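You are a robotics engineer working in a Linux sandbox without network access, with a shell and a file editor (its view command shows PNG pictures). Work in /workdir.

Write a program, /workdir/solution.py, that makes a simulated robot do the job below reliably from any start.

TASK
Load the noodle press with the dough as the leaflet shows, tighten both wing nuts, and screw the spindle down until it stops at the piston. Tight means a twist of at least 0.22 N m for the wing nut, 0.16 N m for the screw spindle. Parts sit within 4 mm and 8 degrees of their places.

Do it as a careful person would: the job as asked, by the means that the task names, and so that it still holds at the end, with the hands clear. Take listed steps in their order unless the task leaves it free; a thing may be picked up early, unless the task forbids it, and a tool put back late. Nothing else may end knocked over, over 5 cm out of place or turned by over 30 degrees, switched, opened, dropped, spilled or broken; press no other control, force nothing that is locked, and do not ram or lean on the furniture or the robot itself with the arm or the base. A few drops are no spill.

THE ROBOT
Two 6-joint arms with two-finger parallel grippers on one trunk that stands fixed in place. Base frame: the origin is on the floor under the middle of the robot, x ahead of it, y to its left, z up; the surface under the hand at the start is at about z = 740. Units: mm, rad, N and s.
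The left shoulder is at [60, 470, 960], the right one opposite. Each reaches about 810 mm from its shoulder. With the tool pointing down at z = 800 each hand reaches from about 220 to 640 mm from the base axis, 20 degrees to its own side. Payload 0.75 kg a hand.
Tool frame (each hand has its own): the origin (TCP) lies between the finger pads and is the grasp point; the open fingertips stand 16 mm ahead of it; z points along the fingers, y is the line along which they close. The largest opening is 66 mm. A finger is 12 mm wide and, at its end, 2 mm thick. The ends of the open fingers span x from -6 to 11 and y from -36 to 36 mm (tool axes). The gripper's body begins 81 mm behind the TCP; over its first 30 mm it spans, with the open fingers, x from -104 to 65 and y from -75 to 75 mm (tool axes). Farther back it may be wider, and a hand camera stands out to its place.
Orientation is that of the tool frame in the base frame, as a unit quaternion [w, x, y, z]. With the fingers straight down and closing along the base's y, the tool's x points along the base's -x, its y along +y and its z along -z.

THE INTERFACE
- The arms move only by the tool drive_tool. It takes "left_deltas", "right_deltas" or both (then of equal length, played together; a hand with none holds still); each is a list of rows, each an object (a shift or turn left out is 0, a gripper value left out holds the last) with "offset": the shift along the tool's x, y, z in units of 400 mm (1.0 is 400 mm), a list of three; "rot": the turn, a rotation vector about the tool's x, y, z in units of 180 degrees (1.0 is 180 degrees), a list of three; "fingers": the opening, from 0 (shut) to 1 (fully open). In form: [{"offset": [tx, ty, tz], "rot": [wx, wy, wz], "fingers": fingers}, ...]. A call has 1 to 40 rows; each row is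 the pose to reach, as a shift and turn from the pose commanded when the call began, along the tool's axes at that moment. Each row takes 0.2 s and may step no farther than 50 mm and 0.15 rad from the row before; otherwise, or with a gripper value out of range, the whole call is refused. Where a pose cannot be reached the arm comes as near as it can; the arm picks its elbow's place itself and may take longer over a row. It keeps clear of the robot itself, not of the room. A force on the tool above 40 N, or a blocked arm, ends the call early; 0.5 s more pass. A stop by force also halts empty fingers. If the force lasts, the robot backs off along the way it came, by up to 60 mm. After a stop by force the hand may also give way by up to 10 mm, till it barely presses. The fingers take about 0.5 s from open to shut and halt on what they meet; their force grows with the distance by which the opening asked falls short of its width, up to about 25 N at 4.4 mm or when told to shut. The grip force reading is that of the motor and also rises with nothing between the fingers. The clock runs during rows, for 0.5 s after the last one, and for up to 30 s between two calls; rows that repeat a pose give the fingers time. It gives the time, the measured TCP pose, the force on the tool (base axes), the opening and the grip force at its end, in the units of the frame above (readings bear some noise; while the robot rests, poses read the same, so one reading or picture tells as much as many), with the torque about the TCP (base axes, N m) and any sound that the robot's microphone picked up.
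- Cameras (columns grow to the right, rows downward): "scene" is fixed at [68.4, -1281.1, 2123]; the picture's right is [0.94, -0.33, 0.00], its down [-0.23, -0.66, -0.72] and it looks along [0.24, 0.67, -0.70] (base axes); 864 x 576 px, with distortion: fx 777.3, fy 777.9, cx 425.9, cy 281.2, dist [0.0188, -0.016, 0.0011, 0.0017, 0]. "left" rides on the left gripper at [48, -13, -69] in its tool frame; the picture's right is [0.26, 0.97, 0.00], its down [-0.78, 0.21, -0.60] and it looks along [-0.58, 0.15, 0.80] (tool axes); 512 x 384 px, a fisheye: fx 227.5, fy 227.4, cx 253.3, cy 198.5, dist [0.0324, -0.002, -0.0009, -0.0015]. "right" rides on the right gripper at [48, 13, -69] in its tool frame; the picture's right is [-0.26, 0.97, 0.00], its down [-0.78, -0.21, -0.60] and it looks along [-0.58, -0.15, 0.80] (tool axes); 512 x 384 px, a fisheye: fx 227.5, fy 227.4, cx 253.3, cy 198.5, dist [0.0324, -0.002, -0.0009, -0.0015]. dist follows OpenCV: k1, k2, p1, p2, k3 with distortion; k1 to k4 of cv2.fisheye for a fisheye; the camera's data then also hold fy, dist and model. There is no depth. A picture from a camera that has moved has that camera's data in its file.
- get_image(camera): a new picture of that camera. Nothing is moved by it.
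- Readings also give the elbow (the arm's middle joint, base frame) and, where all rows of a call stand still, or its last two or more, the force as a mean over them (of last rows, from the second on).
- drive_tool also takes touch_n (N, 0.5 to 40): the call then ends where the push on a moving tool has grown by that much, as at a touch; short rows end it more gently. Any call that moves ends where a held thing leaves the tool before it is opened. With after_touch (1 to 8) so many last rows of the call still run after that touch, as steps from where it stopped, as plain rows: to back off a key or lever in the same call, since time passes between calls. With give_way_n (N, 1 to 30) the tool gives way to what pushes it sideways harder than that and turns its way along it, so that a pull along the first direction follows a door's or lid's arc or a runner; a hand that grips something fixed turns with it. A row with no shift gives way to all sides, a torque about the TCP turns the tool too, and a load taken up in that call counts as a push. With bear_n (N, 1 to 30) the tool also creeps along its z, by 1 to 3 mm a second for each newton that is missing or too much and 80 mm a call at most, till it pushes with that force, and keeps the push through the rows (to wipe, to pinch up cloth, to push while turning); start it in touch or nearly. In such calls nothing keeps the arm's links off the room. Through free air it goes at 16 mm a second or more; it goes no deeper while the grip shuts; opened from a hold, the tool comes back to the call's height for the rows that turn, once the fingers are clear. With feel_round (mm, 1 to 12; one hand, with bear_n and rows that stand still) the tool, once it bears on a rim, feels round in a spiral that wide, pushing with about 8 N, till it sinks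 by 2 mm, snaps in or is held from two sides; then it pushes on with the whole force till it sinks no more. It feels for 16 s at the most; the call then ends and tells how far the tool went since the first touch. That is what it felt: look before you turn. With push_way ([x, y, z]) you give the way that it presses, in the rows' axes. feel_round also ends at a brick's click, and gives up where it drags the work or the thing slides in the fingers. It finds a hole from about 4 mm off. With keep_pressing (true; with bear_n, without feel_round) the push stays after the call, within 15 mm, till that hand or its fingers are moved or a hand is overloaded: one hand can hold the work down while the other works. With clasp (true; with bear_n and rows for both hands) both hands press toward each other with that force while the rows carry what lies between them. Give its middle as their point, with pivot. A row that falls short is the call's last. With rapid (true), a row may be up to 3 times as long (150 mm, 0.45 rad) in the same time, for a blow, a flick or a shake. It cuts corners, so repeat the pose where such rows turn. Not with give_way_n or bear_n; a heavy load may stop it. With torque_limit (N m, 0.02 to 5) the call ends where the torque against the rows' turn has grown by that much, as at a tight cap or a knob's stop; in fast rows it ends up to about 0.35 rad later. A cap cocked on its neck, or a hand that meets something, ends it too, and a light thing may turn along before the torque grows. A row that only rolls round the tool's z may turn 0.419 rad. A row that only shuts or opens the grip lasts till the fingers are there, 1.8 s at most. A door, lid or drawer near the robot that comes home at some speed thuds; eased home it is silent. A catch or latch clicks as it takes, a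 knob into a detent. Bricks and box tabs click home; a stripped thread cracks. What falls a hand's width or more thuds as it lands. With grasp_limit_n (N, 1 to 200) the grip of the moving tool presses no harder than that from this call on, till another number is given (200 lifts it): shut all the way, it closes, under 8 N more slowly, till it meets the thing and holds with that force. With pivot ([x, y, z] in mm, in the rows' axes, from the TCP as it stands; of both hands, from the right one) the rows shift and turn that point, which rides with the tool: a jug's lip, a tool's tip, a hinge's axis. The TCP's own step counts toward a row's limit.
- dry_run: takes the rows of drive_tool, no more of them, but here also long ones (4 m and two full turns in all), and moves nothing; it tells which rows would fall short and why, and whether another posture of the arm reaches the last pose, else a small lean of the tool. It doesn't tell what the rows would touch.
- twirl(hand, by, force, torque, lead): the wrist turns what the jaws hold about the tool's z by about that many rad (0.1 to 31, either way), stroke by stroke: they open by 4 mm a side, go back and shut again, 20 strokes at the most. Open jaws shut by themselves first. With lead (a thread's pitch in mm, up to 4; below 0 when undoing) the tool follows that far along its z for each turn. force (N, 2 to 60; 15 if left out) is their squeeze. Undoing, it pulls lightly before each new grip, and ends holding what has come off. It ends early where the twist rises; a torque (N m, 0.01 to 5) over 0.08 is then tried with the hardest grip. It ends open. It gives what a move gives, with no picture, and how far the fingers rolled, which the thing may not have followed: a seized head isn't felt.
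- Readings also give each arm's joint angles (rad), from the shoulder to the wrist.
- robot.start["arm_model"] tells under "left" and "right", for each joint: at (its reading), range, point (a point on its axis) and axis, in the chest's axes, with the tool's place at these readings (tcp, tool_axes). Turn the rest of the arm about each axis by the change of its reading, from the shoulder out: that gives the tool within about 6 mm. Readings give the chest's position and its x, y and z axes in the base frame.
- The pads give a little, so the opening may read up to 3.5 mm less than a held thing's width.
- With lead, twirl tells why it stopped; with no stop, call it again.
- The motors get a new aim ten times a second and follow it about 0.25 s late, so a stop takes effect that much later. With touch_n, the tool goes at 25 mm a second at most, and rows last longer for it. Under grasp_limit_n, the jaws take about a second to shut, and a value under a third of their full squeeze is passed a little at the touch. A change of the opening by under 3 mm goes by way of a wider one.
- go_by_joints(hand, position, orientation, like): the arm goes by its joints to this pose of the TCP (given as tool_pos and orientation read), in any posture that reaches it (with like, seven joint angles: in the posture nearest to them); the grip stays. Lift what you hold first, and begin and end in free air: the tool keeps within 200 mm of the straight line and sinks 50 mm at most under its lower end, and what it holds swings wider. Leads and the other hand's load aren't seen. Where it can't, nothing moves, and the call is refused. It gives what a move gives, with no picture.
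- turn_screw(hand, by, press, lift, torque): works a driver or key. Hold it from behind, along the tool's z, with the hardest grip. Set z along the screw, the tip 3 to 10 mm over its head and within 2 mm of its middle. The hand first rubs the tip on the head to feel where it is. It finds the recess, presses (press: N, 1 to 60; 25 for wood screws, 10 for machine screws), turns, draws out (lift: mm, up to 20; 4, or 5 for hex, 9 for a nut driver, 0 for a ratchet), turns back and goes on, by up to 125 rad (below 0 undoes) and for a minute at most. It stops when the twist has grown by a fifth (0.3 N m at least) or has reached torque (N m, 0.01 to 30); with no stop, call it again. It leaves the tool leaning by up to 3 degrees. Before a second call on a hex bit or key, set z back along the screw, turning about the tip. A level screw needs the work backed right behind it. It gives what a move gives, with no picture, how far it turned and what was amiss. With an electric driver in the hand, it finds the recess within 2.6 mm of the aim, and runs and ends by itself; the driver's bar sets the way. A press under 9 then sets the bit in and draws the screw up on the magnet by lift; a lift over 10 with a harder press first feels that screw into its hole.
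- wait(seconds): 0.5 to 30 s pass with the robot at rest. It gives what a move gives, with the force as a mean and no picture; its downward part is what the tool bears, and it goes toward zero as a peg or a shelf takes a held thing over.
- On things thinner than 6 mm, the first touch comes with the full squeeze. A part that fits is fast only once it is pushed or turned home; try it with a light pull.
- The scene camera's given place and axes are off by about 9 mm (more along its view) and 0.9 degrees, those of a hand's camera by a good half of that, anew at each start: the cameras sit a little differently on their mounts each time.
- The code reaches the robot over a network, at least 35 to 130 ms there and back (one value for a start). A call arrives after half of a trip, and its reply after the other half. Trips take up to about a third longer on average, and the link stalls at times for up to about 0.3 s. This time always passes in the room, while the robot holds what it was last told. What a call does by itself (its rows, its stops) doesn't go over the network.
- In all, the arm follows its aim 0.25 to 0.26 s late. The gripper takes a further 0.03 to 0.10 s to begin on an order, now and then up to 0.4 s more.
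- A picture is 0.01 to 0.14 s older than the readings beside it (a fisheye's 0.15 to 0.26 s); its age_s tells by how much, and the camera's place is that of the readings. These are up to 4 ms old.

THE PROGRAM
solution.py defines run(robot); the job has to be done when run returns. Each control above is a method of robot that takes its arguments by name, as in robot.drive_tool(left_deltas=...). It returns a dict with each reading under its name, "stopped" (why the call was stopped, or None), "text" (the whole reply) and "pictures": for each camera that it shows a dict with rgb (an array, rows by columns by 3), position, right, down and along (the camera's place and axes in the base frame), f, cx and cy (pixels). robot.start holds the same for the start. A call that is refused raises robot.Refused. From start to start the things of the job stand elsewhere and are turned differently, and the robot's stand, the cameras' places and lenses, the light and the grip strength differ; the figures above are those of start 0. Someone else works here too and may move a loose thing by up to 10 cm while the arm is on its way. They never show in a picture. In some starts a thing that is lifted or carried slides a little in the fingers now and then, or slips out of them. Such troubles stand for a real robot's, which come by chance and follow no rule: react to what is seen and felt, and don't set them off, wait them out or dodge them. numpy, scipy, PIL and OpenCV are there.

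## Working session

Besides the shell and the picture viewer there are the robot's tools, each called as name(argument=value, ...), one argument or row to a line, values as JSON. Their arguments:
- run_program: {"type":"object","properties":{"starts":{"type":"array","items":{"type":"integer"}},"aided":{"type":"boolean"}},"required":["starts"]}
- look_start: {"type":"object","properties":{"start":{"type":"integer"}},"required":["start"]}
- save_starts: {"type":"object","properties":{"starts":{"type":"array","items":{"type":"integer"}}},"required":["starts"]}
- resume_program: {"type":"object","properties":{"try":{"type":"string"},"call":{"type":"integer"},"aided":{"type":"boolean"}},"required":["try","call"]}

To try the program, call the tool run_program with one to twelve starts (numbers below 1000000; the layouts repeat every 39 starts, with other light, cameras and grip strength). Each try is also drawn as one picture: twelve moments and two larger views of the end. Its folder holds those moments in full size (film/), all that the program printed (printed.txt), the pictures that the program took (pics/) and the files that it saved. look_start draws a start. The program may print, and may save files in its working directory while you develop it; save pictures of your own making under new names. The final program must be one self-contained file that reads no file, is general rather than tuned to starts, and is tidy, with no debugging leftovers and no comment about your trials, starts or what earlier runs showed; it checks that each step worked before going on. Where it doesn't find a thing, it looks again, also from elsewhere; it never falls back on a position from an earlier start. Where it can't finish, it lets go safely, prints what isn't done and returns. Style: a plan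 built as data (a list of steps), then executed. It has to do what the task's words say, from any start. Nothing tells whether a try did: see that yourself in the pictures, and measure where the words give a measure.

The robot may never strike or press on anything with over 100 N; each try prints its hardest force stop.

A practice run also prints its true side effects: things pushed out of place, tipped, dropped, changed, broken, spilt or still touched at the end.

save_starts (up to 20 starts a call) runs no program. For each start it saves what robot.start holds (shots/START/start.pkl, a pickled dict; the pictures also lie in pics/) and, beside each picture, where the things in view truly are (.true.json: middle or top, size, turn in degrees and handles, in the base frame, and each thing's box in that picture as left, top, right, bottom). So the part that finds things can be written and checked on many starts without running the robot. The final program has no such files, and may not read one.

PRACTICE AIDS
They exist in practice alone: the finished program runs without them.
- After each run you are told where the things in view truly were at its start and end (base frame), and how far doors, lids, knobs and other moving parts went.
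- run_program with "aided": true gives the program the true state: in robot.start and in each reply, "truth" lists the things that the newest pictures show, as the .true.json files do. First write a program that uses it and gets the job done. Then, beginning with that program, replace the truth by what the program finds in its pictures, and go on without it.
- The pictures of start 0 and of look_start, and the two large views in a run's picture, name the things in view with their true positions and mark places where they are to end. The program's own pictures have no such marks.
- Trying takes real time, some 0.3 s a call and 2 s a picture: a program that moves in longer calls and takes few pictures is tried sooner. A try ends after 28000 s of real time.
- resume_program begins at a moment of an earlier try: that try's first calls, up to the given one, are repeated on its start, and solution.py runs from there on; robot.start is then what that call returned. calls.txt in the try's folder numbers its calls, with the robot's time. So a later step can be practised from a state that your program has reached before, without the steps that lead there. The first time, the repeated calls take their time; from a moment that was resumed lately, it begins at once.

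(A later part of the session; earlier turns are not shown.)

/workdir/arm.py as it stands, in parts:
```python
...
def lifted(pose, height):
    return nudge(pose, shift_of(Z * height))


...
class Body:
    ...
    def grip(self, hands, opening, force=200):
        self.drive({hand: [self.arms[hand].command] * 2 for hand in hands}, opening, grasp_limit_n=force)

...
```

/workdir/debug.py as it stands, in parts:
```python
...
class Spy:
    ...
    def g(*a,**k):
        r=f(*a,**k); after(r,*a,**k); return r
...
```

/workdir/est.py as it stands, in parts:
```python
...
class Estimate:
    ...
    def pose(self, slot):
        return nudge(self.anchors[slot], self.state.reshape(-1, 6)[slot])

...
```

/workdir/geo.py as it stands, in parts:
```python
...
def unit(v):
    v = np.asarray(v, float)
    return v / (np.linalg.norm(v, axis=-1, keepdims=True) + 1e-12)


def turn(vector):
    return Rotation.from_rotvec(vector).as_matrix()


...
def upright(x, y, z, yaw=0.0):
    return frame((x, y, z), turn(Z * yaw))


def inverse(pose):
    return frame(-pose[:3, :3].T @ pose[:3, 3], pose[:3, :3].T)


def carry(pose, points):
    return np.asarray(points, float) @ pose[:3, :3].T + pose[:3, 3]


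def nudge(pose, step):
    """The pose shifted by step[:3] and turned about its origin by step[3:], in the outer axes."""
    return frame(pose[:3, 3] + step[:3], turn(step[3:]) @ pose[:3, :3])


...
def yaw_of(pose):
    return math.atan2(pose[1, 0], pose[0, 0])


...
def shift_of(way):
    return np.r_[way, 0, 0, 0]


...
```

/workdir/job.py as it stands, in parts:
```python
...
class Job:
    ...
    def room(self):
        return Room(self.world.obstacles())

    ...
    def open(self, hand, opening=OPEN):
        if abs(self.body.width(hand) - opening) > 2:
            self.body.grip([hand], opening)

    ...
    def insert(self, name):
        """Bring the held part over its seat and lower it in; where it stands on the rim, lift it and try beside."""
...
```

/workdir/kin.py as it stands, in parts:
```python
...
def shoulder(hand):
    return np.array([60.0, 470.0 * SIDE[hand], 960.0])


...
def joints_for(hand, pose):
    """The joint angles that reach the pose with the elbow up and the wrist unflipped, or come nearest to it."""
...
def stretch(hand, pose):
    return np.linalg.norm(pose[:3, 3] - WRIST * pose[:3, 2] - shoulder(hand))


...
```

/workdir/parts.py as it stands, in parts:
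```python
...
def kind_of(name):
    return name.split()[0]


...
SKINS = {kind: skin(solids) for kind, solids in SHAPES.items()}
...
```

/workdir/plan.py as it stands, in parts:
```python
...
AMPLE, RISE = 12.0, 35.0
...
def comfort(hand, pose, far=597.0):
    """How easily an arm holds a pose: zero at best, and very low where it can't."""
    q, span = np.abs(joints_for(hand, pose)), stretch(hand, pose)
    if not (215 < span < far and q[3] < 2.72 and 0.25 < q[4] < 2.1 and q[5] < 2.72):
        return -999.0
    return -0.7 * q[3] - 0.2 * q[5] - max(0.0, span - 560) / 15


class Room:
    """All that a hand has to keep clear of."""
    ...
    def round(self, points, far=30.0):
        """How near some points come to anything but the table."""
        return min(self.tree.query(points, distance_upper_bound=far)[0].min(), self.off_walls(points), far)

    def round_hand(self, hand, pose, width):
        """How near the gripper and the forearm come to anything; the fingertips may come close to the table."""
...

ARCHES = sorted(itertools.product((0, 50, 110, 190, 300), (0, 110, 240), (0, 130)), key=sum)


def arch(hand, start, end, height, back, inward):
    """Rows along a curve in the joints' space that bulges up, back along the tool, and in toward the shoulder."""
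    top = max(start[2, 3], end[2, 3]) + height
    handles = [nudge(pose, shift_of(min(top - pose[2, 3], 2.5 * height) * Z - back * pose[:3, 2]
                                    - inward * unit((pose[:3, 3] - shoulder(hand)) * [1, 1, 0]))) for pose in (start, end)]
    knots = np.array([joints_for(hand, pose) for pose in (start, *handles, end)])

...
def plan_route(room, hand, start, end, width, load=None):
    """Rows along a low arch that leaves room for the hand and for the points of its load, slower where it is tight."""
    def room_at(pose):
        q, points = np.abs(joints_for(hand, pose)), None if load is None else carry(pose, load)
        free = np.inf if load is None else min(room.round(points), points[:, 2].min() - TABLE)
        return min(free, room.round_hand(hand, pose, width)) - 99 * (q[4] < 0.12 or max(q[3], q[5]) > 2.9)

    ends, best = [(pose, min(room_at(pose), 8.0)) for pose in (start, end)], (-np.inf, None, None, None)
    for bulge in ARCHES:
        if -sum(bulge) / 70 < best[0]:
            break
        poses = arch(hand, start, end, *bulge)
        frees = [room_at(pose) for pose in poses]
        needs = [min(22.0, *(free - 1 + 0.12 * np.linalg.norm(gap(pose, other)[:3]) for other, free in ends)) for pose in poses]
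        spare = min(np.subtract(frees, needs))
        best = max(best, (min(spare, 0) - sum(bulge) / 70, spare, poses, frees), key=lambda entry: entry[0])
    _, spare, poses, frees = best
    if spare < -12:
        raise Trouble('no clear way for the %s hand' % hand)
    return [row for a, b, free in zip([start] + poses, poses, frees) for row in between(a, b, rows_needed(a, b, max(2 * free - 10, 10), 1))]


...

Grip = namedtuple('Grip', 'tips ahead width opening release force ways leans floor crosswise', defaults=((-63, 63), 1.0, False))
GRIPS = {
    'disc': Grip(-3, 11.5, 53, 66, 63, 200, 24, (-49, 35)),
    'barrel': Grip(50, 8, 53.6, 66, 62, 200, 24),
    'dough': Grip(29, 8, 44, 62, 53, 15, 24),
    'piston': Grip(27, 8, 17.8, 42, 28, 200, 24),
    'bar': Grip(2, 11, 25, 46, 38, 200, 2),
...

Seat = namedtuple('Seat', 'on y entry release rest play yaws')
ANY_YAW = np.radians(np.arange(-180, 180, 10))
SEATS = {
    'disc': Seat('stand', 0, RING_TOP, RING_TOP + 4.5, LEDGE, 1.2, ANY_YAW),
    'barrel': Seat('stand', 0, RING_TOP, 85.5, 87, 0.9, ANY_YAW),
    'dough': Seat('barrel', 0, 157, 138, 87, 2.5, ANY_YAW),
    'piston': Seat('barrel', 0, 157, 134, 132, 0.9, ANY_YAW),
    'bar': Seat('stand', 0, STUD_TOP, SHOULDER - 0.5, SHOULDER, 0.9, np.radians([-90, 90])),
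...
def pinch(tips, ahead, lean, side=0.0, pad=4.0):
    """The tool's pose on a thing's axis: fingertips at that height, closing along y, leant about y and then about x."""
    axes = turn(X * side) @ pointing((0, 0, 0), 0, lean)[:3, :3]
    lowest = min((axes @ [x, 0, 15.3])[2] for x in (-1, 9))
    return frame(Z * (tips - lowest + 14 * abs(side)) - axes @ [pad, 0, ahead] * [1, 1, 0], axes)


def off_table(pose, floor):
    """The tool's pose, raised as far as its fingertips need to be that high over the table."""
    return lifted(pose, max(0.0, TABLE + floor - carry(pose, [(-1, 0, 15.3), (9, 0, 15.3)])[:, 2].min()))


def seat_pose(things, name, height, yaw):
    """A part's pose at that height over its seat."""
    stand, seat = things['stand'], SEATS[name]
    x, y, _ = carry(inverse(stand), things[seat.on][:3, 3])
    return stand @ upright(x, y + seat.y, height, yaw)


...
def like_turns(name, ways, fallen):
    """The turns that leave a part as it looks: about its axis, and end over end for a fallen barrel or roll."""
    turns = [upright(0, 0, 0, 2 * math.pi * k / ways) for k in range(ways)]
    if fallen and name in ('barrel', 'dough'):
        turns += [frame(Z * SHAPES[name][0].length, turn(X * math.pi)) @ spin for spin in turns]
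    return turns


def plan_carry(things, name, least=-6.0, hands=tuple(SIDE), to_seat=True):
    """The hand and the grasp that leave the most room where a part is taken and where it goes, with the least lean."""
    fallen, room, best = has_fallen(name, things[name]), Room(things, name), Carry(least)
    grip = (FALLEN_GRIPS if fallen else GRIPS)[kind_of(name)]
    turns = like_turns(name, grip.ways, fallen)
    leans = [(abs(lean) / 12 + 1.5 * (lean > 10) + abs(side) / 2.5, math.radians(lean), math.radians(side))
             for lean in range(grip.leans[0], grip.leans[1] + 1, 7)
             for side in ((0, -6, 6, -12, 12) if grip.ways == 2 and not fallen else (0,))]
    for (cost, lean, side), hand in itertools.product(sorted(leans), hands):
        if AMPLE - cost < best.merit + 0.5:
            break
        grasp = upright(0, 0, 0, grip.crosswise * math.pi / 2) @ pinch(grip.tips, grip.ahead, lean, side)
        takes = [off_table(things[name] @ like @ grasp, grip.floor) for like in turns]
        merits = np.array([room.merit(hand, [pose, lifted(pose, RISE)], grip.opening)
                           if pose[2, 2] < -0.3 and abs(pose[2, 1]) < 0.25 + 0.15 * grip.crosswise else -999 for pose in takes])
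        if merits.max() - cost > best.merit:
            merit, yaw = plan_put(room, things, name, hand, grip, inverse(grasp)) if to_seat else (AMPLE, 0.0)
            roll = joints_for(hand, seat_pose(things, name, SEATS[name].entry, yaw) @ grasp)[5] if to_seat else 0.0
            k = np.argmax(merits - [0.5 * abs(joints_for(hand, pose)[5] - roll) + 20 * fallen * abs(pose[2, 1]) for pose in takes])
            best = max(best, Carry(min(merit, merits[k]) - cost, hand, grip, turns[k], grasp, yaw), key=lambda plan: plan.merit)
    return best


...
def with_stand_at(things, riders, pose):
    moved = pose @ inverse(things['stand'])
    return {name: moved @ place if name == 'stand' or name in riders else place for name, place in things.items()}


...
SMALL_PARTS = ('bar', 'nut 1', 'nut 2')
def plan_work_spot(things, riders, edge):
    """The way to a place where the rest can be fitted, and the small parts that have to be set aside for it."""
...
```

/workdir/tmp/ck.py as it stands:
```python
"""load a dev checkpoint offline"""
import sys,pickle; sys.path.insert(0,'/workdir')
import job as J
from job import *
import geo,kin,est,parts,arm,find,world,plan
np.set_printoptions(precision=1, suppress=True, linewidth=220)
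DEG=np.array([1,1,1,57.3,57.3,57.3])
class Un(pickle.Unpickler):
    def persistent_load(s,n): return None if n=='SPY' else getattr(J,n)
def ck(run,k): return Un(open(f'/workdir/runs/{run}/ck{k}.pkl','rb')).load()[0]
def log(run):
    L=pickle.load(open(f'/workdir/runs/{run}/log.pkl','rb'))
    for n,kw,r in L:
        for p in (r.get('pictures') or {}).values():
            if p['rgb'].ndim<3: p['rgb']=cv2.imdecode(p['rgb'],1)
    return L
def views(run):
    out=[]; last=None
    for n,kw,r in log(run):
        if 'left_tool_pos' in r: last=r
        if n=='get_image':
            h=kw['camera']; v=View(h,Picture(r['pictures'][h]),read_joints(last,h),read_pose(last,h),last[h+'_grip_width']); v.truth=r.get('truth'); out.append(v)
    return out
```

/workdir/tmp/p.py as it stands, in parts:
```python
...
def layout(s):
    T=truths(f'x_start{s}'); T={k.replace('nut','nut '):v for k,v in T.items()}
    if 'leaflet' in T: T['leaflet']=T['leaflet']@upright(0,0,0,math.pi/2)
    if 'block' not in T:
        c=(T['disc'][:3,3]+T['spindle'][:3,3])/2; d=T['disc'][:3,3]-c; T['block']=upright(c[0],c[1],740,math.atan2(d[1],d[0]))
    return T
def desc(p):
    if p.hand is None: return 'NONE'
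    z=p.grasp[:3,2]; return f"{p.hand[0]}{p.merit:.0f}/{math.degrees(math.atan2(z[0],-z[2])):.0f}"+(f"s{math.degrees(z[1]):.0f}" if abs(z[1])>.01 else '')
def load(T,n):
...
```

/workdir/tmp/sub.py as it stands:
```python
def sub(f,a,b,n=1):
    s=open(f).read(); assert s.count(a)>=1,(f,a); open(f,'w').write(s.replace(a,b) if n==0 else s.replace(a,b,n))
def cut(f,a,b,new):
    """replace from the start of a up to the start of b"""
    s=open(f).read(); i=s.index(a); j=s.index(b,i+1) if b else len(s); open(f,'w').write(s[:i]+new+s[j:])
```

```bash
cd /workdir && python3 - <<'E'
import pickle,glob
import numpy as np
s=pickle.load(open('shots/0/start.pkl','rb'))
m=s['arm_model']['left']; print(m['range'],m['at'])
import sys; sys.path.insert(0,'/workdir/tmp')
from ck import *
mx=[]
for f in sorted(glob.glob('runs/03[568]_*/log.pkl')):
    L=pickle.load(open(f,'rb'))
    q=np.array([r[h+'_joint angles'] for n,kw,r in L if 'left_joint angles' in r for h in ('left','right')])
    mx.append((q[:,1].max(),q[:,3].min(),q[:,3].max(),q[:,0].min(),q[:,0].max(),q[:,1].min()))
print(np.array(mx).round(2).T.tolist())
E
grep -h "TEXT.*out of reach" runs/03[568]_*/trace.txt | cut -c1-220 | head -20
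```

```text
[[-3.05433, 3.05433], [-1.81514, 1.22173], [0.0, 0.0], [0.03491, 3.10669], [-3.05433, 3.05433], [-1.8326, 2.19911], [-3.05433, 3.05433]] [0.91316, 0.33196, 0.0, 1.26868, 0.00105, 1.5619, 0.90722]
[[0.97, 1.07, 1.08, 1.06, 1.22, 1.1, 1.12, 1.23, 1.03, 1.03, 1.11, 0.96, 1.01, 1.03, 1.22, 1.13, 1.04, 1.05, 1.13, 1.07, 1.04, 1.18, 1.01, 0.84, 1.07, 1.0, 1.01, 1.24], [0.42, 0.51, 0.48, 0.52, 0.57, 0.59, 0.37, 0.51, 0.49, 0.48, 0.33, 0.63, 0.64, 0.64, 0.49, 0.47, 0.65, 0.7, 0.53, 0.64, 0.69, 0.46, 0.65, 0.6, 0.7, 0.41, 0.66, 0.54], [2.12, 2.3, 2.24, 2.4, 2.32, 2.25, 1.88, 2.28, 1.88, 2.27, 1.88, 2.56, 2.06, 1.88, 2.06, 2.39, 2.24, 1.88, 2.23, 2.28, 1.88, 1.88, 2.15, 2.12, 2.19, 1.98, 2.07, 1.88], [0.27, 0.01, -0.06, -0.16, -0.73, 0.1, 0.09, 0.01, 0.28, -0.1, 0.09, -0.32, -0.77, -0.05, 0.2, -0.11, 0.1, 0.12, 0.13, -0.15, 0.23, 0.13, 0.06, 0.28, 0.01, -0.12, 0.11, -0.07], [1.17, 1.11, 1.17, 1.14, 1.13, 1.2, 1.14, 0.96, 1.15, 1.16, 1.14, 1.17, 1.06, 1.08, 1.1, 1.1, 1.11, 0.9, 1.1, 1.07, 1.1, 1.3, 1.11, 1.09, 1.05, 1.07, 1.23, 1.17], [-0.25, -0.26, -0.27, -0.26, -0.26, -0.26, -0.25, -0.26, -0.25, -0.32, -0.25, -0.26, -0.25, -0.26, -0.26, -0.27, -0.27, -0.25, -0.25, -0.26, -0.26, -0.26, -0.26, -0.25, -0.26, -0.26, -0.26, -0.26]]
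#175 t334 TEXT right hand out of reach, approached as far as the arm can: row 5 (row 5: joint 2 at its end (1 is at the shoulder); short by 4.0 mm and 0.0 rad)
#144 t290 TEXT left hand out of reach, approached as far as the arm can: row 4 (row 4: joint 2 at its end (1 is at the shoulder); short by 3.0 mm and 0.017 rad)
#151 t302 TEXT left hand out of reach, approached as far as the arm can: row 6 (row 6: joint 2 at its end (1 is at the shoulder); short by 4.0 mm and 0.0 rad)
```

```bash
cd /workdir && cp plan.py tmp/plan_old.py && python3 - <<'E'
import sys; sys.path.insert(0,'tmp')
from sub import sub
sub('plan.py',"if not (215 < span < far and q[3] < 2.72","if not (215 < span < far and q[1] < 1.16 and q[3] < 2.72")
sub('plan.py',"- 99 * (q[4] < 0.12 or max(q[3], q[5]) > 2.9)","- 99 * (q[1] > 1.2 or q[4] < 0.12 or max(q[3], q[5]) > 2.9)")
sub('plan.py',"""ARCHES = sorted(itertools.product((0, 50, 110, 190, 300), (0, 110, 240), (0, 130)), key=sum)


def arch(hand, start, end, height, back, inward):
    \"\"\"Rows along a curve in the joints' space that bulges up, back along the tool, and in toward the shoulder.\"\"\"
    top = max(start[2, 3], end[2, 3]) + height
    handles = [nudge(pose, shift_of(min(top - pose[2, 3], 2.5 * height) * Z - back * pose[:3, 2]
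                                    - inward * unit((pose[:3, 3] - shoulder(hand)) * [1, 1, 0]))) for pose in (start, end)]
""","""ARCHES = list(itertools.product((0, 25, 50, 110, 190, 300), (0, 110, 240), (0, 130), (0, 130, 240, -130, -240)))


def arch(hand, start, end, height, back, inward, front):
    \"\"\"Rows along a curve in the joints' space that bulges up, back along the tool and toward the shoulder, and ends along x.\"\"\"
    top = max(start[2, 3], end[2, 3]) + height
    handles = [nudge(pose, shift_of(min(top - pose[2, 3], 2.5 * height) * Z - back * pose[:3, 2] - front * (pose is end) * X
                                    - inward * unit((pose[:3, 3] - shoulder(hand)) * [1, 1, 0]))) for pose in (start, end)]
""")
sub('plan.py',"""    ends, best = [(pose, min(room_at(pose), 8.0)) for pose in (start, end)], (-np.inf, None, None, None)
    for bulge in ARCHES:
        if -sum(bulge) / 70 < best[0]:
            break
""","""    def cost(bulge):
        return np.abs(bulge) @ ((1, 1, 1, 1.5) if load is None else (2, 1.5, 0.7, 0.5)) / 70

    ends, best = [(pose, min(room_at(pose), 8.0)) for pose in (start, end)], (-np.inf, None, None, None)
    for bulge in sorted(ARCHES, key=cost):
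        if -cost(bulge) < best[0]:
            break
""")
sub('plan.py',"(min(spare, 0) - sum(bulge) / 70, spare","(min(spare, 0) - cost(bulge), spare")
E
cat > tmp/pr.py <<'E'
import sys; sys.path.insert(0,'/workdir'); sys.path.insert(0,'/workdir/tmp')
from p import *
import plan_old, plan as plan_new
from collections import defaultdict
S=defaultdict(list)
for s in map(int,sys.argv[1:]):
    T=layout(s); o=[str(s)]
    for n in ['disc','barrel','dough','piston']:
        p=plan_carry(T,n)
        if p.hand:
            take=off_table(T[n]@p.turn@p.grasp,p.grip.floor); put=seat_pose(T,n,SEATS[n].entry+25,p.yaw)@p.grasp; hold=inverse(p.grasp); o.append(n[:3]+' '+desc(p))
            for m in (plan_old,plan_new):
                t=time.time(); room=Room(T,n); load=carry(hold,SKINS[n]); r=m.plan_route(room,p.hand,lifted(take,RISE),put,p.grip.width,load); t=time.time()-t
                z=np.array([(q@hold)[2,3]-740 for q in r]); fr=min(min(room.round(carry(q,load)),room.round_hand(p.hand,q,p.grip.width)) for q in r)
                o.append(f'({len(r):2d} {z.mean():3.0f} {z.max():3.0f} f{fr:2.0f} {t:.0f}s)')
        T[n]=seat_pose(T,n,SEATS[n].rest,p.yaw or 0)
    print(' '.join(o),flush=True)
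E
(python3 tmp/pr.py $(seq 0 2 38) > tmp/pa.txt 2>&1 & python3 tmp/pr.py $(seq 1 2 38) > tmp/pb.txt 2>&1; wait) ; cat tmp/pa.txt tmp/pb.txt | sort -n | cut -c1-175
```

```text
0 dis l4/-49 (46 154 184 f12 0s) (46 130 153 f12 1s) bar l6/-21 (23 189 322 f10 0s) (14 112 136 f 9 0s) dou l8/-35 (11 144 201 f25 0s) (11 136 183 f19 0s) pis l7/-42 (12 147 2
1 dis l4/-49 (18 186 269 f12 0s) (14 135 160 f12 0s) bar l10/-14 (12 124 159 f13 0s) (13  99 123 f 8 0s) dou l9/-14 (10 139 199 f21 0s) (10 135 183 f17 0s) pis r8/-28 (17 187 
2 dis l4/-49 (43 157 187 f12 0s) (45 107 130 f12 1s) bar l6/-21 (23 187 319 f10 0s) (14 111 135 f 9 0s) dou l8/-35 (13 173 255 f23 0s) (11 136 188 f25 0s) pis l8/-35 (11 149 2
3 dis l4/-49 (42 165 195 f12 0s) (40  92 125 f12 0s) bar l10/-14 (20 187 307 f13 0s) (13 109 132 f13 0s) dou l9/-14 (13 170 246 f23 0s) (13 125 193 f23 0s) pis l9/-28 (44 165 
4 dis l4/-49 (43 154 181 f12 0s) (44 147 165 f12 1s) bar l10/-14 (22 139 166 f 3 0s) (19 120 149 f12 0s) dou r11/7 (10 139 201 f20 0s) (10 134 182 f17 0s) pis r11/7 (15 183 27
5 dis l4/-49 (46 155 186 f12 0s) (46  88 124 f12 0s) bar l10/-14 ( 9 114 153 f13 0s) ( 9 114 153 f13 0s) dou l9/-14 (19 161 201 f11 0s) (20 142 186 f10 0s) pis l9/-14 (43 159 
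6 dis l4/-49 (44 156 185 f12 0s) (44  87 124 f12 0s) bar l10/-14 (13 125 162 f13 0s) (14  98 123 f 8 0s) dou l9/-14 (21 179 233 f 9 0s) (21 141 182 f14 0s) pis r8/-28 (14 177 
7 dis l4/-49 (50 104 137 f12 0s) (50 104 137 f12 1s) bar l10/-14 (10 115 154 f13 0s) (14 103 123 f 8 0s) dou l9/-14 (13 174 262 f25 0s) (11 137 189 f25 0s) pis l9/-14 (40 158 
8 dis l8/0 (18 185 258 f11 0s) (20 141 169 f11 0s) bar l12/0 (24 148 182 f 6 0s) (19 110 129 f 9 0s) dou l11/0 (12 135 202 f15 0s) (11 131 182 f14 0s) pis l11/0 (11 147 198 f1
9 dis l4/-49 (47 154 183 f12 0s) (47 129 151 f12 1s) bar l4/63 (18 168 252 f17 0s) (18 168 252 f17 1s) dou l9/-14 (21 185 247 f12 0s) (17 120 185 f25 0s) pis l9/-21 (41 165 21
10 dis l4/-49 (50 104 139 f12 0s) (50 104 139 f12 1s) bar l10/-14 (22 196 325 f13 0s) (15  96 123 f10 0s) dou l9/-14 (13 173 258 f24 0s) (11 136 191 f25 0s) pis l9/-28 (12 154
11 dis l4/-49 (41 161 189 f12 0s) (40 110 133 f12 1s) bar l10/-14 (10 116 157 f13 0s) (14 101 123 f 9 0s) dou l7/35 (11 146 199 f25 0s) (12 131 182 f17 0s) pis r8/-28 (16 186 
12 dis l4/-49 (44 160 191 f12 0s) (44 134 157 f12 1s) bar l10/-14 (21 194 319 f12 0s) (13 110 135 f13 0s) dou l9/-14 (10 141 202 f25 0s) (11 131 183 f16 0s) pis l9/-21 (12 148
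13 dis l4/-49 (47 103 140 f12 0s) (47 103 140 f12 1s) bar l10/-14 (11 120 156 f13 0s) (11 104 130 f13 0s) dou l9/-14 (14 177 260 f24 0s) (12 136 191 f25 0s) pis l9/-21 (11 153
14 dis l4/-49 (41 161 189 f12 0s) (41 136 155 f12 1s) bar l7/-21 (13 121 150 f11 0s) (13 121 150 f11 0s) dou l9/-14 (14 161 233 f22 0s) (13 121 183 f15 0s) pis r8/-28 (14 179 
15 dis l4/-49 (51 156 168 f12 0s) (50 136 151 f12 1s) bar r10/-14 (12 128 171 f13 0s) (14 103 123 f10 0s) dou l8/-35 (21 191 242 f21 0s) (20 132 183 f17 0s) pis r10/-14 (16 16
16 dis l-2/-49 (20 142 178 f 6 0s) (17 129 150 f 6 0s) bar r11/-7 (10 116 150 f16 0s) (11 101 123 f13 0s) dou r10/-21 (14 178 249 f23 0s) (12 132 183 f21 0s) pis r11/-7 (13 15
17 dis l7/0 (24 227 364 f10 0s) (19 111 131 f11 0s) bar l10/-14 (11 117 150 f21 0s) (11 117 150 f21 0s) dou l10/7 (20 177 232 f11 0s) (20 118 182 f14 0s) pis l10/7 (14 154 199
18 dis l3/-49 (48 219 251 f12 0s) (44  81 124 f12 0s) bar r6/-21 (12 121 153 f11 0s) (12 106 129 f11 0s) dou l7/-42 (17 181 238 f20 0s) (16 118 189 f20 0s) pis r9/-35 (15 182 
19 dis l3/-49 (20 194 276 f12 0s) (15 108 122 f12 0s) bar r6/-21 (12 120 153 f11 0s) (12 120 153 f11 0s) dou r8/-35 (13 152 198 f11 0s) (12 133 183 f20 0s) pis r9/-35 (14 145 
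20 dis l7/0 (25 232 373 f 9 0s) (20 130 152 f11 0s) bar l11/7 (21 194 324 f12 0s) (12 108 134 f18 0s) dou l10/7 (20 197 263 f16 0s) (20 118 182 f14 0s) pis l10/-14 (13 143 198
21 dis l4/-49 (43 154 182 f12 0s) (44 140 159 f12 1s) bar r11/7 (14 153 222 f19 0s) (10  98 122 f14 0s) dou l9/-21 (22 185 237 f 8 0s) (20 146 185 f22 0s) pis r10/-7 (14 176 2
22 dis l4/-49 (44 157 186 f12 0s) (43 105 132 f12 1s) bar l10/-14 (11 118 157 f13 0s) (11 118 157 f13 0s) dou l9/-14 (11 144 198 f19 0s) (10 135 183 f19 0s) pis r8/-28 (16 184
23 dis l7/0 (28 255 414 f11 0s) (21 130 154 f11 0s) bar l11/7 (21 184 307 f12 0s) (14  96 131 f14 0s) dou l10/7 (11 144 208 f24 0s) (12 126 183 f15 0s) pis l10/-7 (16 154 198 
24 dis l7/0 (24 226 354 f11 0s) (20 131 153 f11 0s) bar l11/7 (10 115 153 f19 0s) (10 100 129 f17 0s) dou l10/7 (19 192 254 f15 0s) (18 138 182 f16 0s) pis l10/-7 (43 171 219 
25 dis l3/-49 (42 153 183 f12 0s) (40  84 125 f12 0s) bar l2/49 (18 142 178 f17 0s) (19 121 155 f17 1s) dou l7/-42 (18 158 200 f14 0s) (18 158 200 f14 0s) pis r9/-35 (11 146 2
26 dis l8/0 (28 233 320 f11 0s) (29 131 154 f 9 0s) bar l12/0 ( 9 113 151 f23 0s) ( 9  98 123 f14 0s) dou l10/-14 (14 152 199 f25 0s) (13 135 186 f20 0s) pis l9/-28 (41 207 24
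27 bar r5/63 (11 106 139 f18 0s) (11  93 122 f14 0s) dou r9/-14 (10 140 201 f24 0s) (10 135 183 f17 0s) pis r10/-21 (10 140 202 f23 0s) (13 130 184 f13 0s)
28 dis l4/-49 (39 164 192 f12 0s) (38  96 125 f12 0s) bar l10/-14 (10 116 154 f13 0s) (11 104 129 f13 0s) dou l9/-21 (45 207 246 f25 0s) (44 122 182 f15 0s) pis l9/-14 (39 157
29 dis l3/-49 (47 104 140 f12 0s) (44 102 133 f12 1s) bar l5/63 (37  77 129 f18 0s) (33  81 127 f18 0s) dou l7/-42 (10 141 202 f20 0s) (10 137 184 f18 0s) pis r6/-49 (16 136 1
30 dis l7/0 (23 218 344 f11 0s) (19 131 154 f11 0s) bar l11/7 (23 215 356 f12 0s) (13 109 133 f16 0s) dou l10/7 (22 186 246 f12 0s) (21 120 182 f14 0s) pis r7/-42 (13 174 252 
31 dis l4/-49 (48 102 138 f12 0s) (48 102 138 f12 1s) bar l10/-14 (22 208 338 f11 0s) (16  97 129 f12 0s) dou l9/-14 (20 195 259 f15 0s) (19 117 182 f12 0s) pis l9/-14 (45 170
32 dis l4/0 (26 233 348 f11 0s) (20 166 204 f11 0s) bar l11/7 (22 199 328 f14 0s) (15  93 123 f15 0s) dou l10/7 (13 170 253 f22 0s) (11 135 190 f18 0s) pis l10/-14 (13 159 220
33 dis l4/-49 (47 154 184 f12 0s) (46 129 152 f12 1s) bar l6/-21 (23 187 315 f10 0s) (15 124 156 f10 0s) dou l8/-35 (13 144 197 f12 0s) (13 144 197 f12 0s) pis l8/-35 (13 150 
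34 dis l4/-49 (46 104 141 f12 0s) (44  84 125 f12 0s) bar l4/63 (12 119 149 f15 0s) (11 101 128 f14 0s) dou l8/-35 (11 140 196 f25 0s) (11 132 182 f16 0s) pis l7/-42 (13 149 2
35 dis l3/-49 (49 103 140 f12 0s) (46 102 133 f12 1s) bar l4/63 (12 127 166 f14 0s) (12 114 142 f13 0s) dou l7/-42 (16 179 233 f20 0s) (15 127 188 f20 0s) pis l7/-42 (11 146 2
36 dis l4/-49 (41 160 188 f12 0s) (40  91 124 f12 0s) bar l10/-14 (11 119 149 f12 0s) (12 104 123 f 9 0s) dou l9/-14 (19 192 259 f16 0s) (17 138 182 f15 0s) pis r8/-28 (15 180
37 dis l7/0 (25 230 354 f 9 0s) (23 128 152 f11 0s) bar l11/7 (21 191 317 f15 0s) (12 108 134 f19 0s) dou l10/7 (17 152 199 f15 0s) (16 118 183 f16 0s) pis l9/-21 (15 180 248 
38 dis l3/-49 (49 102 138 f12 0s) (47  82 124 f12 1s) bar r6/-21 (15 126 150 f10 0s) (14 108 129 f11 0s) dou l7/-42 (20 185 234 f13 0s) (18 110 184 f19 0s) pis r9/-35 (16 147 
```

```bash
cd /workdir && sed -i 's/ends, best = \[(pose, min(room_at(pose), 8.0))/ends, best = [(pose, min(room_at(pose), 13.0))/' plan.py && sed -i 's/for m in (plan_old,plan_new):/for m in (plan_new,):/' tmp/pr.py && (python3 tmp/pr.py $(seq 0 2 38) > tmp/pa.txt 2>&1 & python3 tmp/pr.py $(seq 1 2 38) > tmp/pb.txt 2>&1; wait) ; cat tmp/pa.txt tmp/pb.txt | sort -n | sed -E 's/(dis|bar|dou|pis) [lr][-0-9]+\///g' | cut -c1-175
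```

```text
0 -49 (46 130 153 f12 1s) -21 (50 103 148 f10 0s) -35 (11 127 184 f22 0s) -42 (11 139 186 f25 0s)
1 -49 (14 135 160 f12 0s) -14 (12 110 133 f13 0s) -14 (10 139 199 f21 0s) -28 (14 119 184 f23 0s)
2 -49 (43 132 154 f12 1s) -21 (50 102 147 f10 0s) -35 (11 136 188 f25 0s) -35 (10 139 187 f25 0s)
3 -49 (40  92 125 f12 1s) -14 (12 119 154 f13 0s) -14 (13 125 193 f23 0s) -28 (44 139 187 f25 0s)
4 -49 (44 147 165 f12 2s) -14 (51  96 136 f20 0s) 7 (10 139 201 f20 0s) 7 (12 136 189 f25 0s)
5 -49 (46  88 124 f12 1s) -14 ( 9 114 153 f13 0s) -14 (18 143 203 f25 0s) -14 (43 138 188 f25 0s)
6 -49 (44  87 124 f12 1s) -14 (12 110 134 f13 0s) -14 (18 125 191 f25 0s) -28 (12 134 190 f23 0s)
7 -49 (50 104 137 f12 1s) -14 (10 115 154 f13 0s) -14 (11 137 189 f25 0s) -14 (40 158 196 f18 0s)
8 0 (20 141 169 f11 0s) 0 (18 115 146 f21 0s) 0 (10 138 188 f22 0s) 0 (11 147 198 f19 0s)
9 -49 (47 129 151 f12 1s) 63 (16 143 191 f14 1s) -14 (17 120 185 f25 0s) -21 (41 136 190 f19 0s)
10 -49 (50 104 139 f12 1s) -14 (14 112 137 f13 0s) -14 (11 136 191 f25 0s) -28 (12 133 182 f19 0s)
11 -49 (41 136 155 f12 1s) -14 (10 116 157 f13 0s) 35 (11 146 199 f25 0s) -28 (13 135 189 f23 0s)
12 -49 (44 134 157 f12 1s) -14 (13 110 135 f13 0s) -14 (10 141 202 f25 0s) -21 (12 148 199 f18 0s)
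13 -49 (47 131 155 f12 2s) -14 (11 104 130 f13 0s) -14 (12 136 191 f25 0s) -21 (10 140 188 f25 0s)
14 -49 (41 136 155 f12 1s) -21 (13 121 150 f11 0s) -14 (13 137 190 f25 0s) -28 (12 136 189 f25 0s)
15 -49 (50 136 151 f12 1s) -14 (12 111 132 f13 0s) -35 (18 115 187 f23 0s) -14 (15 138 189 f25 0s)
16 -49 (17 129 150 f 6 0s) -7 (10 116 150 f16 0s) -21 (12 132 183 f21 0s) -7 (13 153 203 f18 0s)
17 0 (19 111 131 f11 0s) -14 (11 117 150 f21 0s) 7 (19 140 182 f18 0s) 7 (14 154 199 f22 0s)
18 -49 (44  81 124 f12 1s) -21 (12 106 129 f11 0s) -42 (16 118 189 f20 0s) -35 (13 123 182 f25 0s)
19 -49 (15 108 122 f12 0s) -21 (12 120 153 f11 0s) -35 (12 133 183 f20 0s) -35 (14 145 193 f22 0s)
20 0 (20 130 152 f11 0s) 7 (12 108 134 f18 0s) 7 (19 138 182 f19 0s) -14 (10 139 187 f23 0s)
21 -49 (44 140 159 f12 2s) 7 (10 106 131 f18 0s) -21 (20 146 185 f22 0s) -7 (11 136 188 f25 0s)
22 -49 (43 105 132 f12 1s) -14 (11 110 132 f13 0s) -14 (11 144 198 f19 0s) -28 (13 134 188 f25 0s)
23 0 (21 130 154 f11 0s) 7 (12 106 136 f18 0s) 7 (11 144 208 f24 0s) -7 (15 121 183 f20 0s)
24 0 (20 131 153 f11 0s) 7 (10 115 153 f19 0s) 7 (18 138 182 f16 0s) -7 (42 139 188 f25 0s)
25 -49 (40  84 125 f12 1s) 49 (18 142 178 f17 1s) -42 (18 155 190 f19 0s) -35 (12 127 182 f19 0s)
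26 0 (26 149 174 f11 1s) 0 ( 9 113 151 f23 0s) -14 (13 135 186 f20 0s) -28 (41 138 186 f25 0s)
27 63 (10 105 129 f18 0s) -14 (10 140 201 f24 0s) -21 (10 140 202 f23 0s)
28 -49 (38  96 125 f12 1s) -14 (10 116 154 f13 0s) -21 (45 145 182 f20 1s) -14 (39 157 196 f19 0s)
29 -49 (45 104 139 f12 1s) 63 (33  81 127 f18 0s) -42 (11 127 185 f20 0s) -49 (16 115 182 f23 0s)
30 0 (19 131 154 f11 0s) 7 (13  94 125 f18 0s) 7 (21 120 182 f14 0s) -42 (14 124 190 f19 0s)
31 -49 (48 129 150 f12 1s) -14 (49 100 137 f13 0s) -14 (17 122 191 f25 0s) -14 (44 139 188 f25 0s)
32 0 (21 182 234 f11 1s) 7 (13 112 138 f18 0s) 7 (11 135 190 f18 0s) -14 (11 140 188 f25 0s)
33 -49 (46 129 152 f12 2s) -21 (50 102 146 f10 0s) -35 (10 137 188 f25 0s) -35 (13 150 198 f16 0s)
34 -49 (44  84 125 f12 1s) 63 ( 9 105 129 f18 0s) -35 (11 140 196 f25 0s) -42 (12 141 187 f25 0s)
35 -49 (46 102 133 f12 1s) 63 (10  97 122 f18 0s) -42 (15 127 188 f20 0s) -42 (10 138 187 f25 0s)
36 -49 (40  91 124 f12 1s) -14 (11 110 132 f13 0s) -14 (16 123 191 f25 0s) -28 (12 135 189 f25 0s)
37 0 (20 143 173 f11 0s) 7 (12 108 134 f19 0s) 7 (16 139 189 f20 0s) -21 (12 133 183 f19 0s)
38 -49 (47 102 131 f12 1s) -21 (13 126 168 f11 0s) -42 (18 110 184 f19 0s) -35 (15 131 185 f25 0s)
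```

```bash
cd /workdir && python3 - <<'E'
import sys; sys.path.insert(0,'tmp')
from sub import sub
sub('plan.py',"""    for bulge in sorted(ARCHES, key=cost):""","""    fewest = len(arch(hand, start, end, 0, 0, 0, 0))
    for bulge in sorted(ARCHES, key=cost):""")
sub('plan.py',"""        best = max(best, (min(spare, 0) - cost(bulge), spare, poses, frees), key=lambda entry: entry[0])""",
"""        merit = min(spare, 0) - cost(bulge) - max(len(poses) - fewest - 8, 0) / 10
        best = max(best, (merit, spare, poses, frees), key=lambda entry: entry[0])""")
E
python3 tmp/pr.py 0 2 4 31 33 | sed -E 's/(dis|bar|dou|pis) [lr][-0-9]+\///g'; (python3 tmp/p.py $(seq 0 2 38) > tmp/pa.txt 2>&1 & python3 tmp/p.py $(seq 1 2 38) > tmp/pb.txt 2>&1; wait) ; cat tmp/pa.txt tmp/pb.txt | sort -n | sed -E 's/^([0-9]+) .*\| (.*)\|/\1 \2/' | cut -c1-175
```

```text
0 -49 (46 130 153 f12 1s) -21 (14 135 183 f11 0s) -35 (11 127 184 f22 0s) -42 (11 139 186 f25 0s)
2 -49 (43 132 154 f12 1s) -21 (14 134 181 f11 0s) -35 (11 136 188 f25 0s) -35 (10 139 187 f25 0s)
4 -49 (44 147 165 f12 2s) -14 (17 127 159 f17 0s) 7 (10 139 201 f20 0s) 7 (12 136 189 f25 0s)
31 -49 (48 129 150 f12 1s) -14 (15 112 144 f13 0s) -14 (17 122 191 f25 0s) -14 (44 139 188 f25 0s)
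33 -49 (46 129 152 f12 1s) -21 (14 132 178 f11 0s) -35 (10 137 188 f25 0s) -35 (13 150 198 f16 0s)
0 2 -140,-120,0  r12/0(15,1) r11/0(15,0) r9/-21(12,2) l6/35(16,0)  t 3 1 0
1 2 -100,-100,0  r12/0(12,1) r11/-7(17,0) r12/0(13,2) l8/-42(40,0)  t 2 0 1
2 2 -120,-120,0  r12/0(12,0) r11/-7(16,0) r12/0(12,0) l3/-43s9(55,2)  t 3 4 1
3 3 -140,-160,0  r12/0(16,0) r11/-7(17,8) r12/0(12,0) l8/-42(45,0)  t 2 5 1
4 2 -60,-40,0  r12/0(19,2) r11/-7(12,2) r12/0(12,2) l7/28(14,3)  t 3 0 0
5 2 -100,-100,0  r10/-7(39,2) r11/-7(13,12) r12/0(16,2) l8/-35(17,1)  t 2 0 1
6 2 -80,-100,14  r10/-14(12,1) r11/0(17,12) r12/0(18,3) l8/-42(45,-0)  t 2 1 1
7 2 -100,-100,0  r12/0(12,2) r11/-7(18,0) r12/0(20,2) l8/-35(46,0)  t 2 0 0
8 2 -100,-120,0  r12/0(17,4) r11/0(17,3) r12/0(14,3) l9/-21(31,2)  t 2 0 0
9 2 -100,-100,0  r12/0(19,0) r11/-14(16,0) r12/0(19,3) l7/35(16,0)  t 4 0 1
10 2 -140,-160,0  r12/0(17,0) r9/-28(14,30) r12/0(12,2) l4/-49s4(17,3)  t 2 1 1
11 2 -80,-100,14  r12/0(13,8) r11/0(13,10) r12/0(13,1) l7/-49(16,0)  t 3 1 1
12 2 -140,-160,0  r12/0(16,0) r11/-7(11,0) r11/-7(23,7) l8/-35(17,-0)  t 3 3 1
13 3 -140,-160,0  r12/0(13,2) r11/-7(16,3) r12/0(12,7) l8/-35(17,-0)  t 3 4 0
14 2 -60,-120,14  r7/0s6(10,0) r11/0(14,10) r12/0(17,2) l3/-36s10(55,3)  t 3 4 1
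15 2 -60,-80,0  r12/0(17,0) r11/0(14,3) r12/0(14,2) NONE  t 2 3 0
16 2 -60,-40,-14  r12/0(13,2) r11/-7(18,9) r12/0(12,2) l7/-49(15,1)  t 2 0 1
17 3 -80,-80,0  r12/0(15,2) r5/-35s5(14,10) r9/0s6(12,1) l9/-28(13,3)  t 2 1 1
18 3 -100,-100,0  r10/-7(13,2) r11/0(17,-0) r12/0(12,0) l7/-56(49,2)  t 2 5 1
19 2 -100,-100,0  r12/0(22,0) r11/-14(20,0) r12/0(12,1) l7/-56(44,5)  t 2 0 1
20 2 -80,-80,0  r12/0(12,1) r11/-7(15,-0) r12/0(12,0) l9/-28(14,3)  t 2 0 0
21 2 -60,-40,0  r12/0(12,1) r11/-7(20,9) r12/0(13,1) l9/-35(44,0)  t 3 0 0
22 2 -100,-100,0  r12/0(15,2) r11/-7(13,2) r12/0(12,1) l8/-35(46,0)  t 2 0 0
23 2 -120,-140,0  r12/0(12,2) r10/-7(39,3) r5/0s-12(29,7) l9/-28(18,0)  t 2 0 1
24 2 -120,-140,0  r12/0(13,8) r11/-7(13,2) r12/0(20,0) l9/-35(42,-0)  t 2 0 1
25 2 -100,-100,0  r12/0(12,2) r11/0(23,16) r12/0(12,1) l7/-56(48,1)  t 3 0 1
26 2 -100,-200,0  r11/0(12,2) r11/-7(16,3) r12/0(12,1) l8/-35(24,0)  t 2 3 0
27 2 -80,-60,0  r12/0(20,3) r8/0s6(18,9) r12/0(12,0) l1/-57s7(55,2)  t 3 6 1
28 2 -100,-100,0  r12/0(18,0) r8/0s6(14,24) r12/0(14,2) l8/-42(45,0)  t 3 0 1
29 2 -140,-160,0  r12/0(16,0) r11/0(15,15) r12/0(13,0) l6/-56(17,-0)  t 3 10 1
30 3 -120,-140,0  r12/0(13,2) r8/-35(14,27) r12/0(12,0) l9/-28(16,0)  t 2 0 1
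31 2 -120,-80,14  r12/0(14,0) r10/-14(43,7) r12/0(12,1) l9/-28(43,0)  t 3 1 1
32 3 -80,-240,14  r6/-42(NOROUTE) r7/-14s6(49,4) r12/0(12,1) l6/-56(55,1)  t 2 2 4
33 2 -120,-120,0  r7/-7s-6(12,2) r8/0s6(41,8) r12/0(13,2) l7/-49(17,0)  t 3 0 1
34 2 -140,-200,0  r10/-14(11,3) r7/-14s6(11,0) r12/0(18,2) l7/-56(48,0)  t 2 0 1
35 2 -140,-160,0  r12/0(18,8) r9/-28(12,25) r12/0(11,2) l6/-63(18,0)  t 2 0 1
36 2 -140,-80,0  r12/0(14,1) r9/7(21,0) r12/0(13,1) l9/-28(14,3)  t 2 3 1
37 2 -40,-200,0  r11/-7(11,1) r10/0(41,2) r11/-7(30,1) l4/-49s4(56,2)  t 2 6 1
38 2 -100,-100,0  r7/-14s6(22,9) r11/0(15,11) r12/0(12,2) l7/-56(49,2)  t 3 0 1
```

```bash
cd /workdir && python3 - <<'E'
import sys; sys.path.insert(0,'tmp')
from sub import sub
sub('plan.py',"q[1] < 1.16 and","q[1] < 1.185 and")
sub('plan.py',"return -0.7 * q[3] - 0.2 * q[5] - max(0.0, span - 560) / 15","return -0.7 * q[3] - 0.2 * q[5] - max(0.0, span - 560) / 15 - 40 * max(0.0, q[1] - 1.1)")
sub('plan.py',"(q[1] > 1.2 or","(q[1] > 1.21 or")
E
cat > tmp/sp.py <<'E'
import sys; sys.path.insert(0,'/workdir'); sys.path.insert(0,'/workdir/tmp')
from p import *
for s in map(int,sys.argv[1:]):
    T=layout(s); R_=['disc','barrel','dough','piston']
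    for n in R_: T[n]=seat_pose(T,n,SEATS[n].rest,0)
    c,bl=plan_work_spot(T,R_,T['stand'][0,3]-234); print(s,'spindle',T['spindle'][:2,3],round(yaw_of(T['spindle'])*57.3),'stand',T['stand'][:2,3],'->',c[-1][:2,3],bl)
    T=with_stand_at(T,R_,c[-1])
    for n in SMALL_PARTS: T[n]=seat_pose(T,n,SEATS[n].rest,math.pi/2)
    for ts in (False,True):
        p=plan_carry(T,'spindle',to_seat=ts); print('  ',desc(p))
        if p.hand:
            take=T['spindle']@p.turn@p.grasp; put=seat_pose(T,'spindle',193,p.yaw)@p.grasp; room=Room(T,'spindle')
            print('     take',joints_for(p.hand,take).round(2),round(stretch(p.hand,take)),round(room.round_hand(p.hand,take,44),1),'put',joints_for(p.hand,put).round(2),round(stretch(p.hand,put)),round(room.round_hand(p.hand,put,34),1))
E
python3 tmp/sp.py 15 27 2 14 37; python3 tmp/p.py 32
```

```text
15 spindle [660.  57.] 9 stand [470. -30.] -> [ 410. -110.] []
   NONE
   NONE
27 spindle [575. 193.] -30 stand [520. -80.] -> [ 420. -120.] []
   l11/7
     take [ 0.49  0.91  0.92  0.    1.2  -0.03] 567 25.0 put [ 1.05  0.97  0.28 -0.11  1.83  1.02] 727 25.0
   l2/-43s9
     take [0.41 0.62 1.68 1.13 0.25 2.08] 446 25.0 put [ 1.05  0.75  0.74 -0.11  0.9  -2.67] 584 25.0
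2 spindle [542. 250.] -28 stand [520.  20.] -> [ 400. -100.] []
   l12/0
     take [ 0.43  0.78  1.16 -0.    1.2  -0.06] 538 25.0 put [ 1.03  0.97  0.28 -0.    1.9   1.03] 713 25.0
   l3/-43s9
     take [0.33 0.5  1.93 1.58 0.26 1.58] 393 25.0 put [ 1.07  0.61  1.   -0.14  0.79 -2.64] 558 25.0
14 spindle [517. 253.] -25 stand [470.  20.] -> [ 410. -100.] []
   l12/0
     take [ 0.44  0.7   1.31 -0.    1.13  0.01] 514 25.0 put [ 1.01  0.97  0.28 -0.    1.9   1.26] 717 25.0
   l3/-36s10
     take [0.36 0.44 1.96 1.03 0.25 2.18] 386 25.0 put [ 1.05  0.74  0.72 -0.09  1.05 -2.63] 585 25.0
37 spindle [553. 332.] -22 stand [470.  70.] -> [ 430. -130.] []
   l12/0
     take [ 0.27  0.72  1.28 -0.    1.15 -0.11] 520 25.0 put [ 1.01  0.99  0.28 -0.    1.88  1.01] 752 25.0
   l4/-49s4
     take [0.19 0.47 2.08 2.41 0.33 0.66] 358 25.0 put [ 1.08  0.77  0.77 -0.32  0.79 -2.58] 581 25.0
32 l4/7(28,95) l11/7(13,16) l10/7(11,8) l10/-14(11,6) | 3 -80,-240,14 | r6/-42(NOROUTE) r7/-14s6(49,4) r12/0(12,1) l6/-56(55,1)  t 2 2 3
```

```bash
cd /workdir && cat > tmp/sp2.py <<'E'
import sys; sys.path.insert(0,'/workdir'); sys.path.insert(0,'/workdir/tmp')
from p import *
np.set_printoptions(precision=2,suppress=True,linewidth=200)
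T=layout(15); print({k:(v[:2,3].round(),round(yaw_of(v)*57.3)) for k,v in T.items()})
R_=['disc','barrel','dough','piston']
for n in R_: T[n]=seat_pose(T,n,SEATS[n].rest,0)
T=with_stand_at(T,R_,upright(410,-110,740))
room=Room(T,'spindle'); g=GRIPS['spindle']
for lean in range(-77,78,7):
  for half in (0,math.pi):
    for side in (0,-12,12):
      take=T['spindle']@upright(0,0,0,half)@pinch(g.tips,g.ahead,math.radians(lean),math.radians(side))
      if stretch('left',take)<602: print(lean,round(half),side,joints_for('left',take),round(stretch('left',take)),round(room.round_hand('left',take,44),1),round(comfort('left',take,601),1))
E
python3 tmp/sp2.py; grep -h "plan spindle" runs/03[3-6]*/trace.txt | wc -l
```

```text
{'disc': (array([651., 116.]), 99), 'barrel': (array([313.,  89.]), -159), 'dough': (array([454., 427.]), -39), 'piston': (array([ 316., -275.]), 4), 'bar': (array([ 531., -308.]), -3), 'nut 1': (array([ 443., -356.]), 12), 'nut 2': (array([ 301., -474.]), -105), 'spindle': (array([660.,  57.]), 9), 'stand': (array([470., -30.]), 0), 'saucer': (array([370., 290.]), 90), 'block': (array([655.,  86.]), -81)}
-77 3 12 [ 0.83  1.4   0.48 -1.53  0.91 -1.13] 600 -16.3 -999.0
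-70 3 12 [ 0.81  1.32  0.57 -1.39  0.85 -1.22] 596 0.4 -999.0
-63 3 12 [ 0.8   1.27  0.59 -1.2   0.8  -1.38] 595 18.0 -999.0
-56 3 12 [ 0.78  1.25  0.55 -0.98  0.8  -1.58] 597 25.0 -999.0
-49 3 12 [ 0.75  1.27  0.44 -0.74  0.86 -1.81] 602 25.0 -999.0
56 0 -12 [ 0.77  1.25  0.52 -0.96  0.81  1.53] 598 25.0 -999.0
63 0 -12 [ 0.79  1.26  0.58 -1.19  0.8   1.74] 595 25.0 -999.0
70 0 -12 [ 0.81  1.3   0.58 -1.38  0.84  1.91] 595 25.0 -999.0
77 0 -12 [ 0.82  1.37  0.52 -1.54  0.9   2.02] 598 22.6 -999.0
27
```

```bash
cd /workdir && python3 - <<'E'
import sys,re; sys.path.insert(0,'tmp')
from sub import sub
s=open('plan.py').read()
a=s.index("Grip = namedtuple"); b=s.index("Seat = namedtuple")
s=s[:a]+'''Grip = namedtuple('Grip', 'tips ahead width opening release force ways leans floor crosswise along',
                  defaults=((-63, 63), 1.0, False, 0))
GRIPS = {
    'disc': [Grip(-3, 11.5, 53, 66, 63, 200, 24, (-49, 35))],
    'barrel': [Grip(50, 8, 53.6, 66, 62, 200, 24)],
    'dough': [Grip(29, 8, 44, 62, 53, 15, 24)],
    'piston': [Grip(27, 8, 17.8, 42, 28, 200, 24)],
    'bar': [Grip(2, 11, 25, 46, 38, 200, 2)],
    'nut': [Grip(3, 10, 17.7, 40, 34, 200, 2)],
    'spindle': [Grip(68, 6, 18, 44, 34, 200, 2), Grip(72, 6, 12.8, 40, 30, 200, 2, along=26)],
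}
FALLEN_GRIPS = {
    'disc': [GRIPS['disc'][0]._replace(floor=-1.5)],
    **{kind: [GRIPS[kind][0]._replace(leans=(-77, 77))] for kind in ('barrel', 'dough', 'piston')},
    'nut': [Grip(9, 10, 39, 56, 52, 15, 2, (-77, 77), 0.0, True)],
    'spindle': [Grip(33, 8, 12, 34, 28, 200, 2, (-77, 77), 1.0, True)],
}

'''+s[b:]
a=s.index("    grip = (FALLEN_GRIPS if"); b=s.index("        takes = [off_table")
s=s[:a]+'''    options = [(abs(lean) / 12 + 1.5 * (lean > 10) + abs(side) / 2.5 + grip.along / 4, math.radians(lean), math.radians(side), grip)
               for grip in (FALLEN_GRIPS if fallen else GRIPS)[kind_of(name)]
               for lean in range(grip.leans[0], grip.leans[1] + 1, 7)
               for side in ((0, -6, 6, -12, 12) if grip.ways == 2 and not fallen else (0,))]
    for (cost, lean, side, grip), hand in itertools.product(sorted(options), hands):
        if AMPLE - cost < best.merit + 0.5:
            break
        turns = like_turns(name, grip.ways, fallen)
        grasp = upright(-np.sign(lean) * grip.along, 0, 0, grip.crosswise * math.pi / 2) @ pinch(grip.tips, grip.ahead, lean, side)
'''+s[b:]
open('plan.py','w').write(s)
sub('tmp/p.py','''if abs(z[1])>.01 else '')''','''if abs(z[1])>.01 else '')+'H'*(p.grip.along>0)''')
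E
python3 tmp/sp.py 15 27 2
```

```text
15 spindle [660.  57.] 9 stand [470. -30.] -> [ 410. -110.] []
   l-5/-50s8H
     take [ 0.79  1.13  0.71 -0.85  0.79 -1.64] 586 25.0 put [0.85 1.11 0.28 0.74 2.36 1.32] 830 25.0
   l-5/-50s8H
     take [ 0.79  1.13  0.71 -0.85  0.79 -1.64] 586 25.0 put [ 1.1   0.51  1.21 -0.31  0.58 -2.46] 530 25.0
27 spindle [575. 193.] -30 stand [520. -80.] -> [ 420. -120.] []
   l11/7
     take [ 0.49  0.91  0.92  0.    1.2  -0.03] 567 25.0 put [ 1.05  0.97  0.28 -0.11  1.83  1.02] 727 25.0
   l2/-43s9
     take [0.41 0.62 1.68 1.13 0.25 2.08] 446 25.0 put [ 1.05  0.75  0.74 -0.11  0.9  -2.67] 584 25.0
2 spindle [542. 250.] -28 stand [520.  20.] -> [ 400. -100.] []
   l12/0
     take [ 0.43  0.78  1.16 -0.    1.2  -0.06] 538 25.0 put [ 1.03  0.97  0.28 -0.    1.9   1.03] 713 25.0
   l3/-43s9
     take [0.33 0.5  1.93 1.58 0.26 1.58] 393 25.0 put [ 1.07  0.61  1.   -0.14  0.79 -2.64] 558 25.0
```

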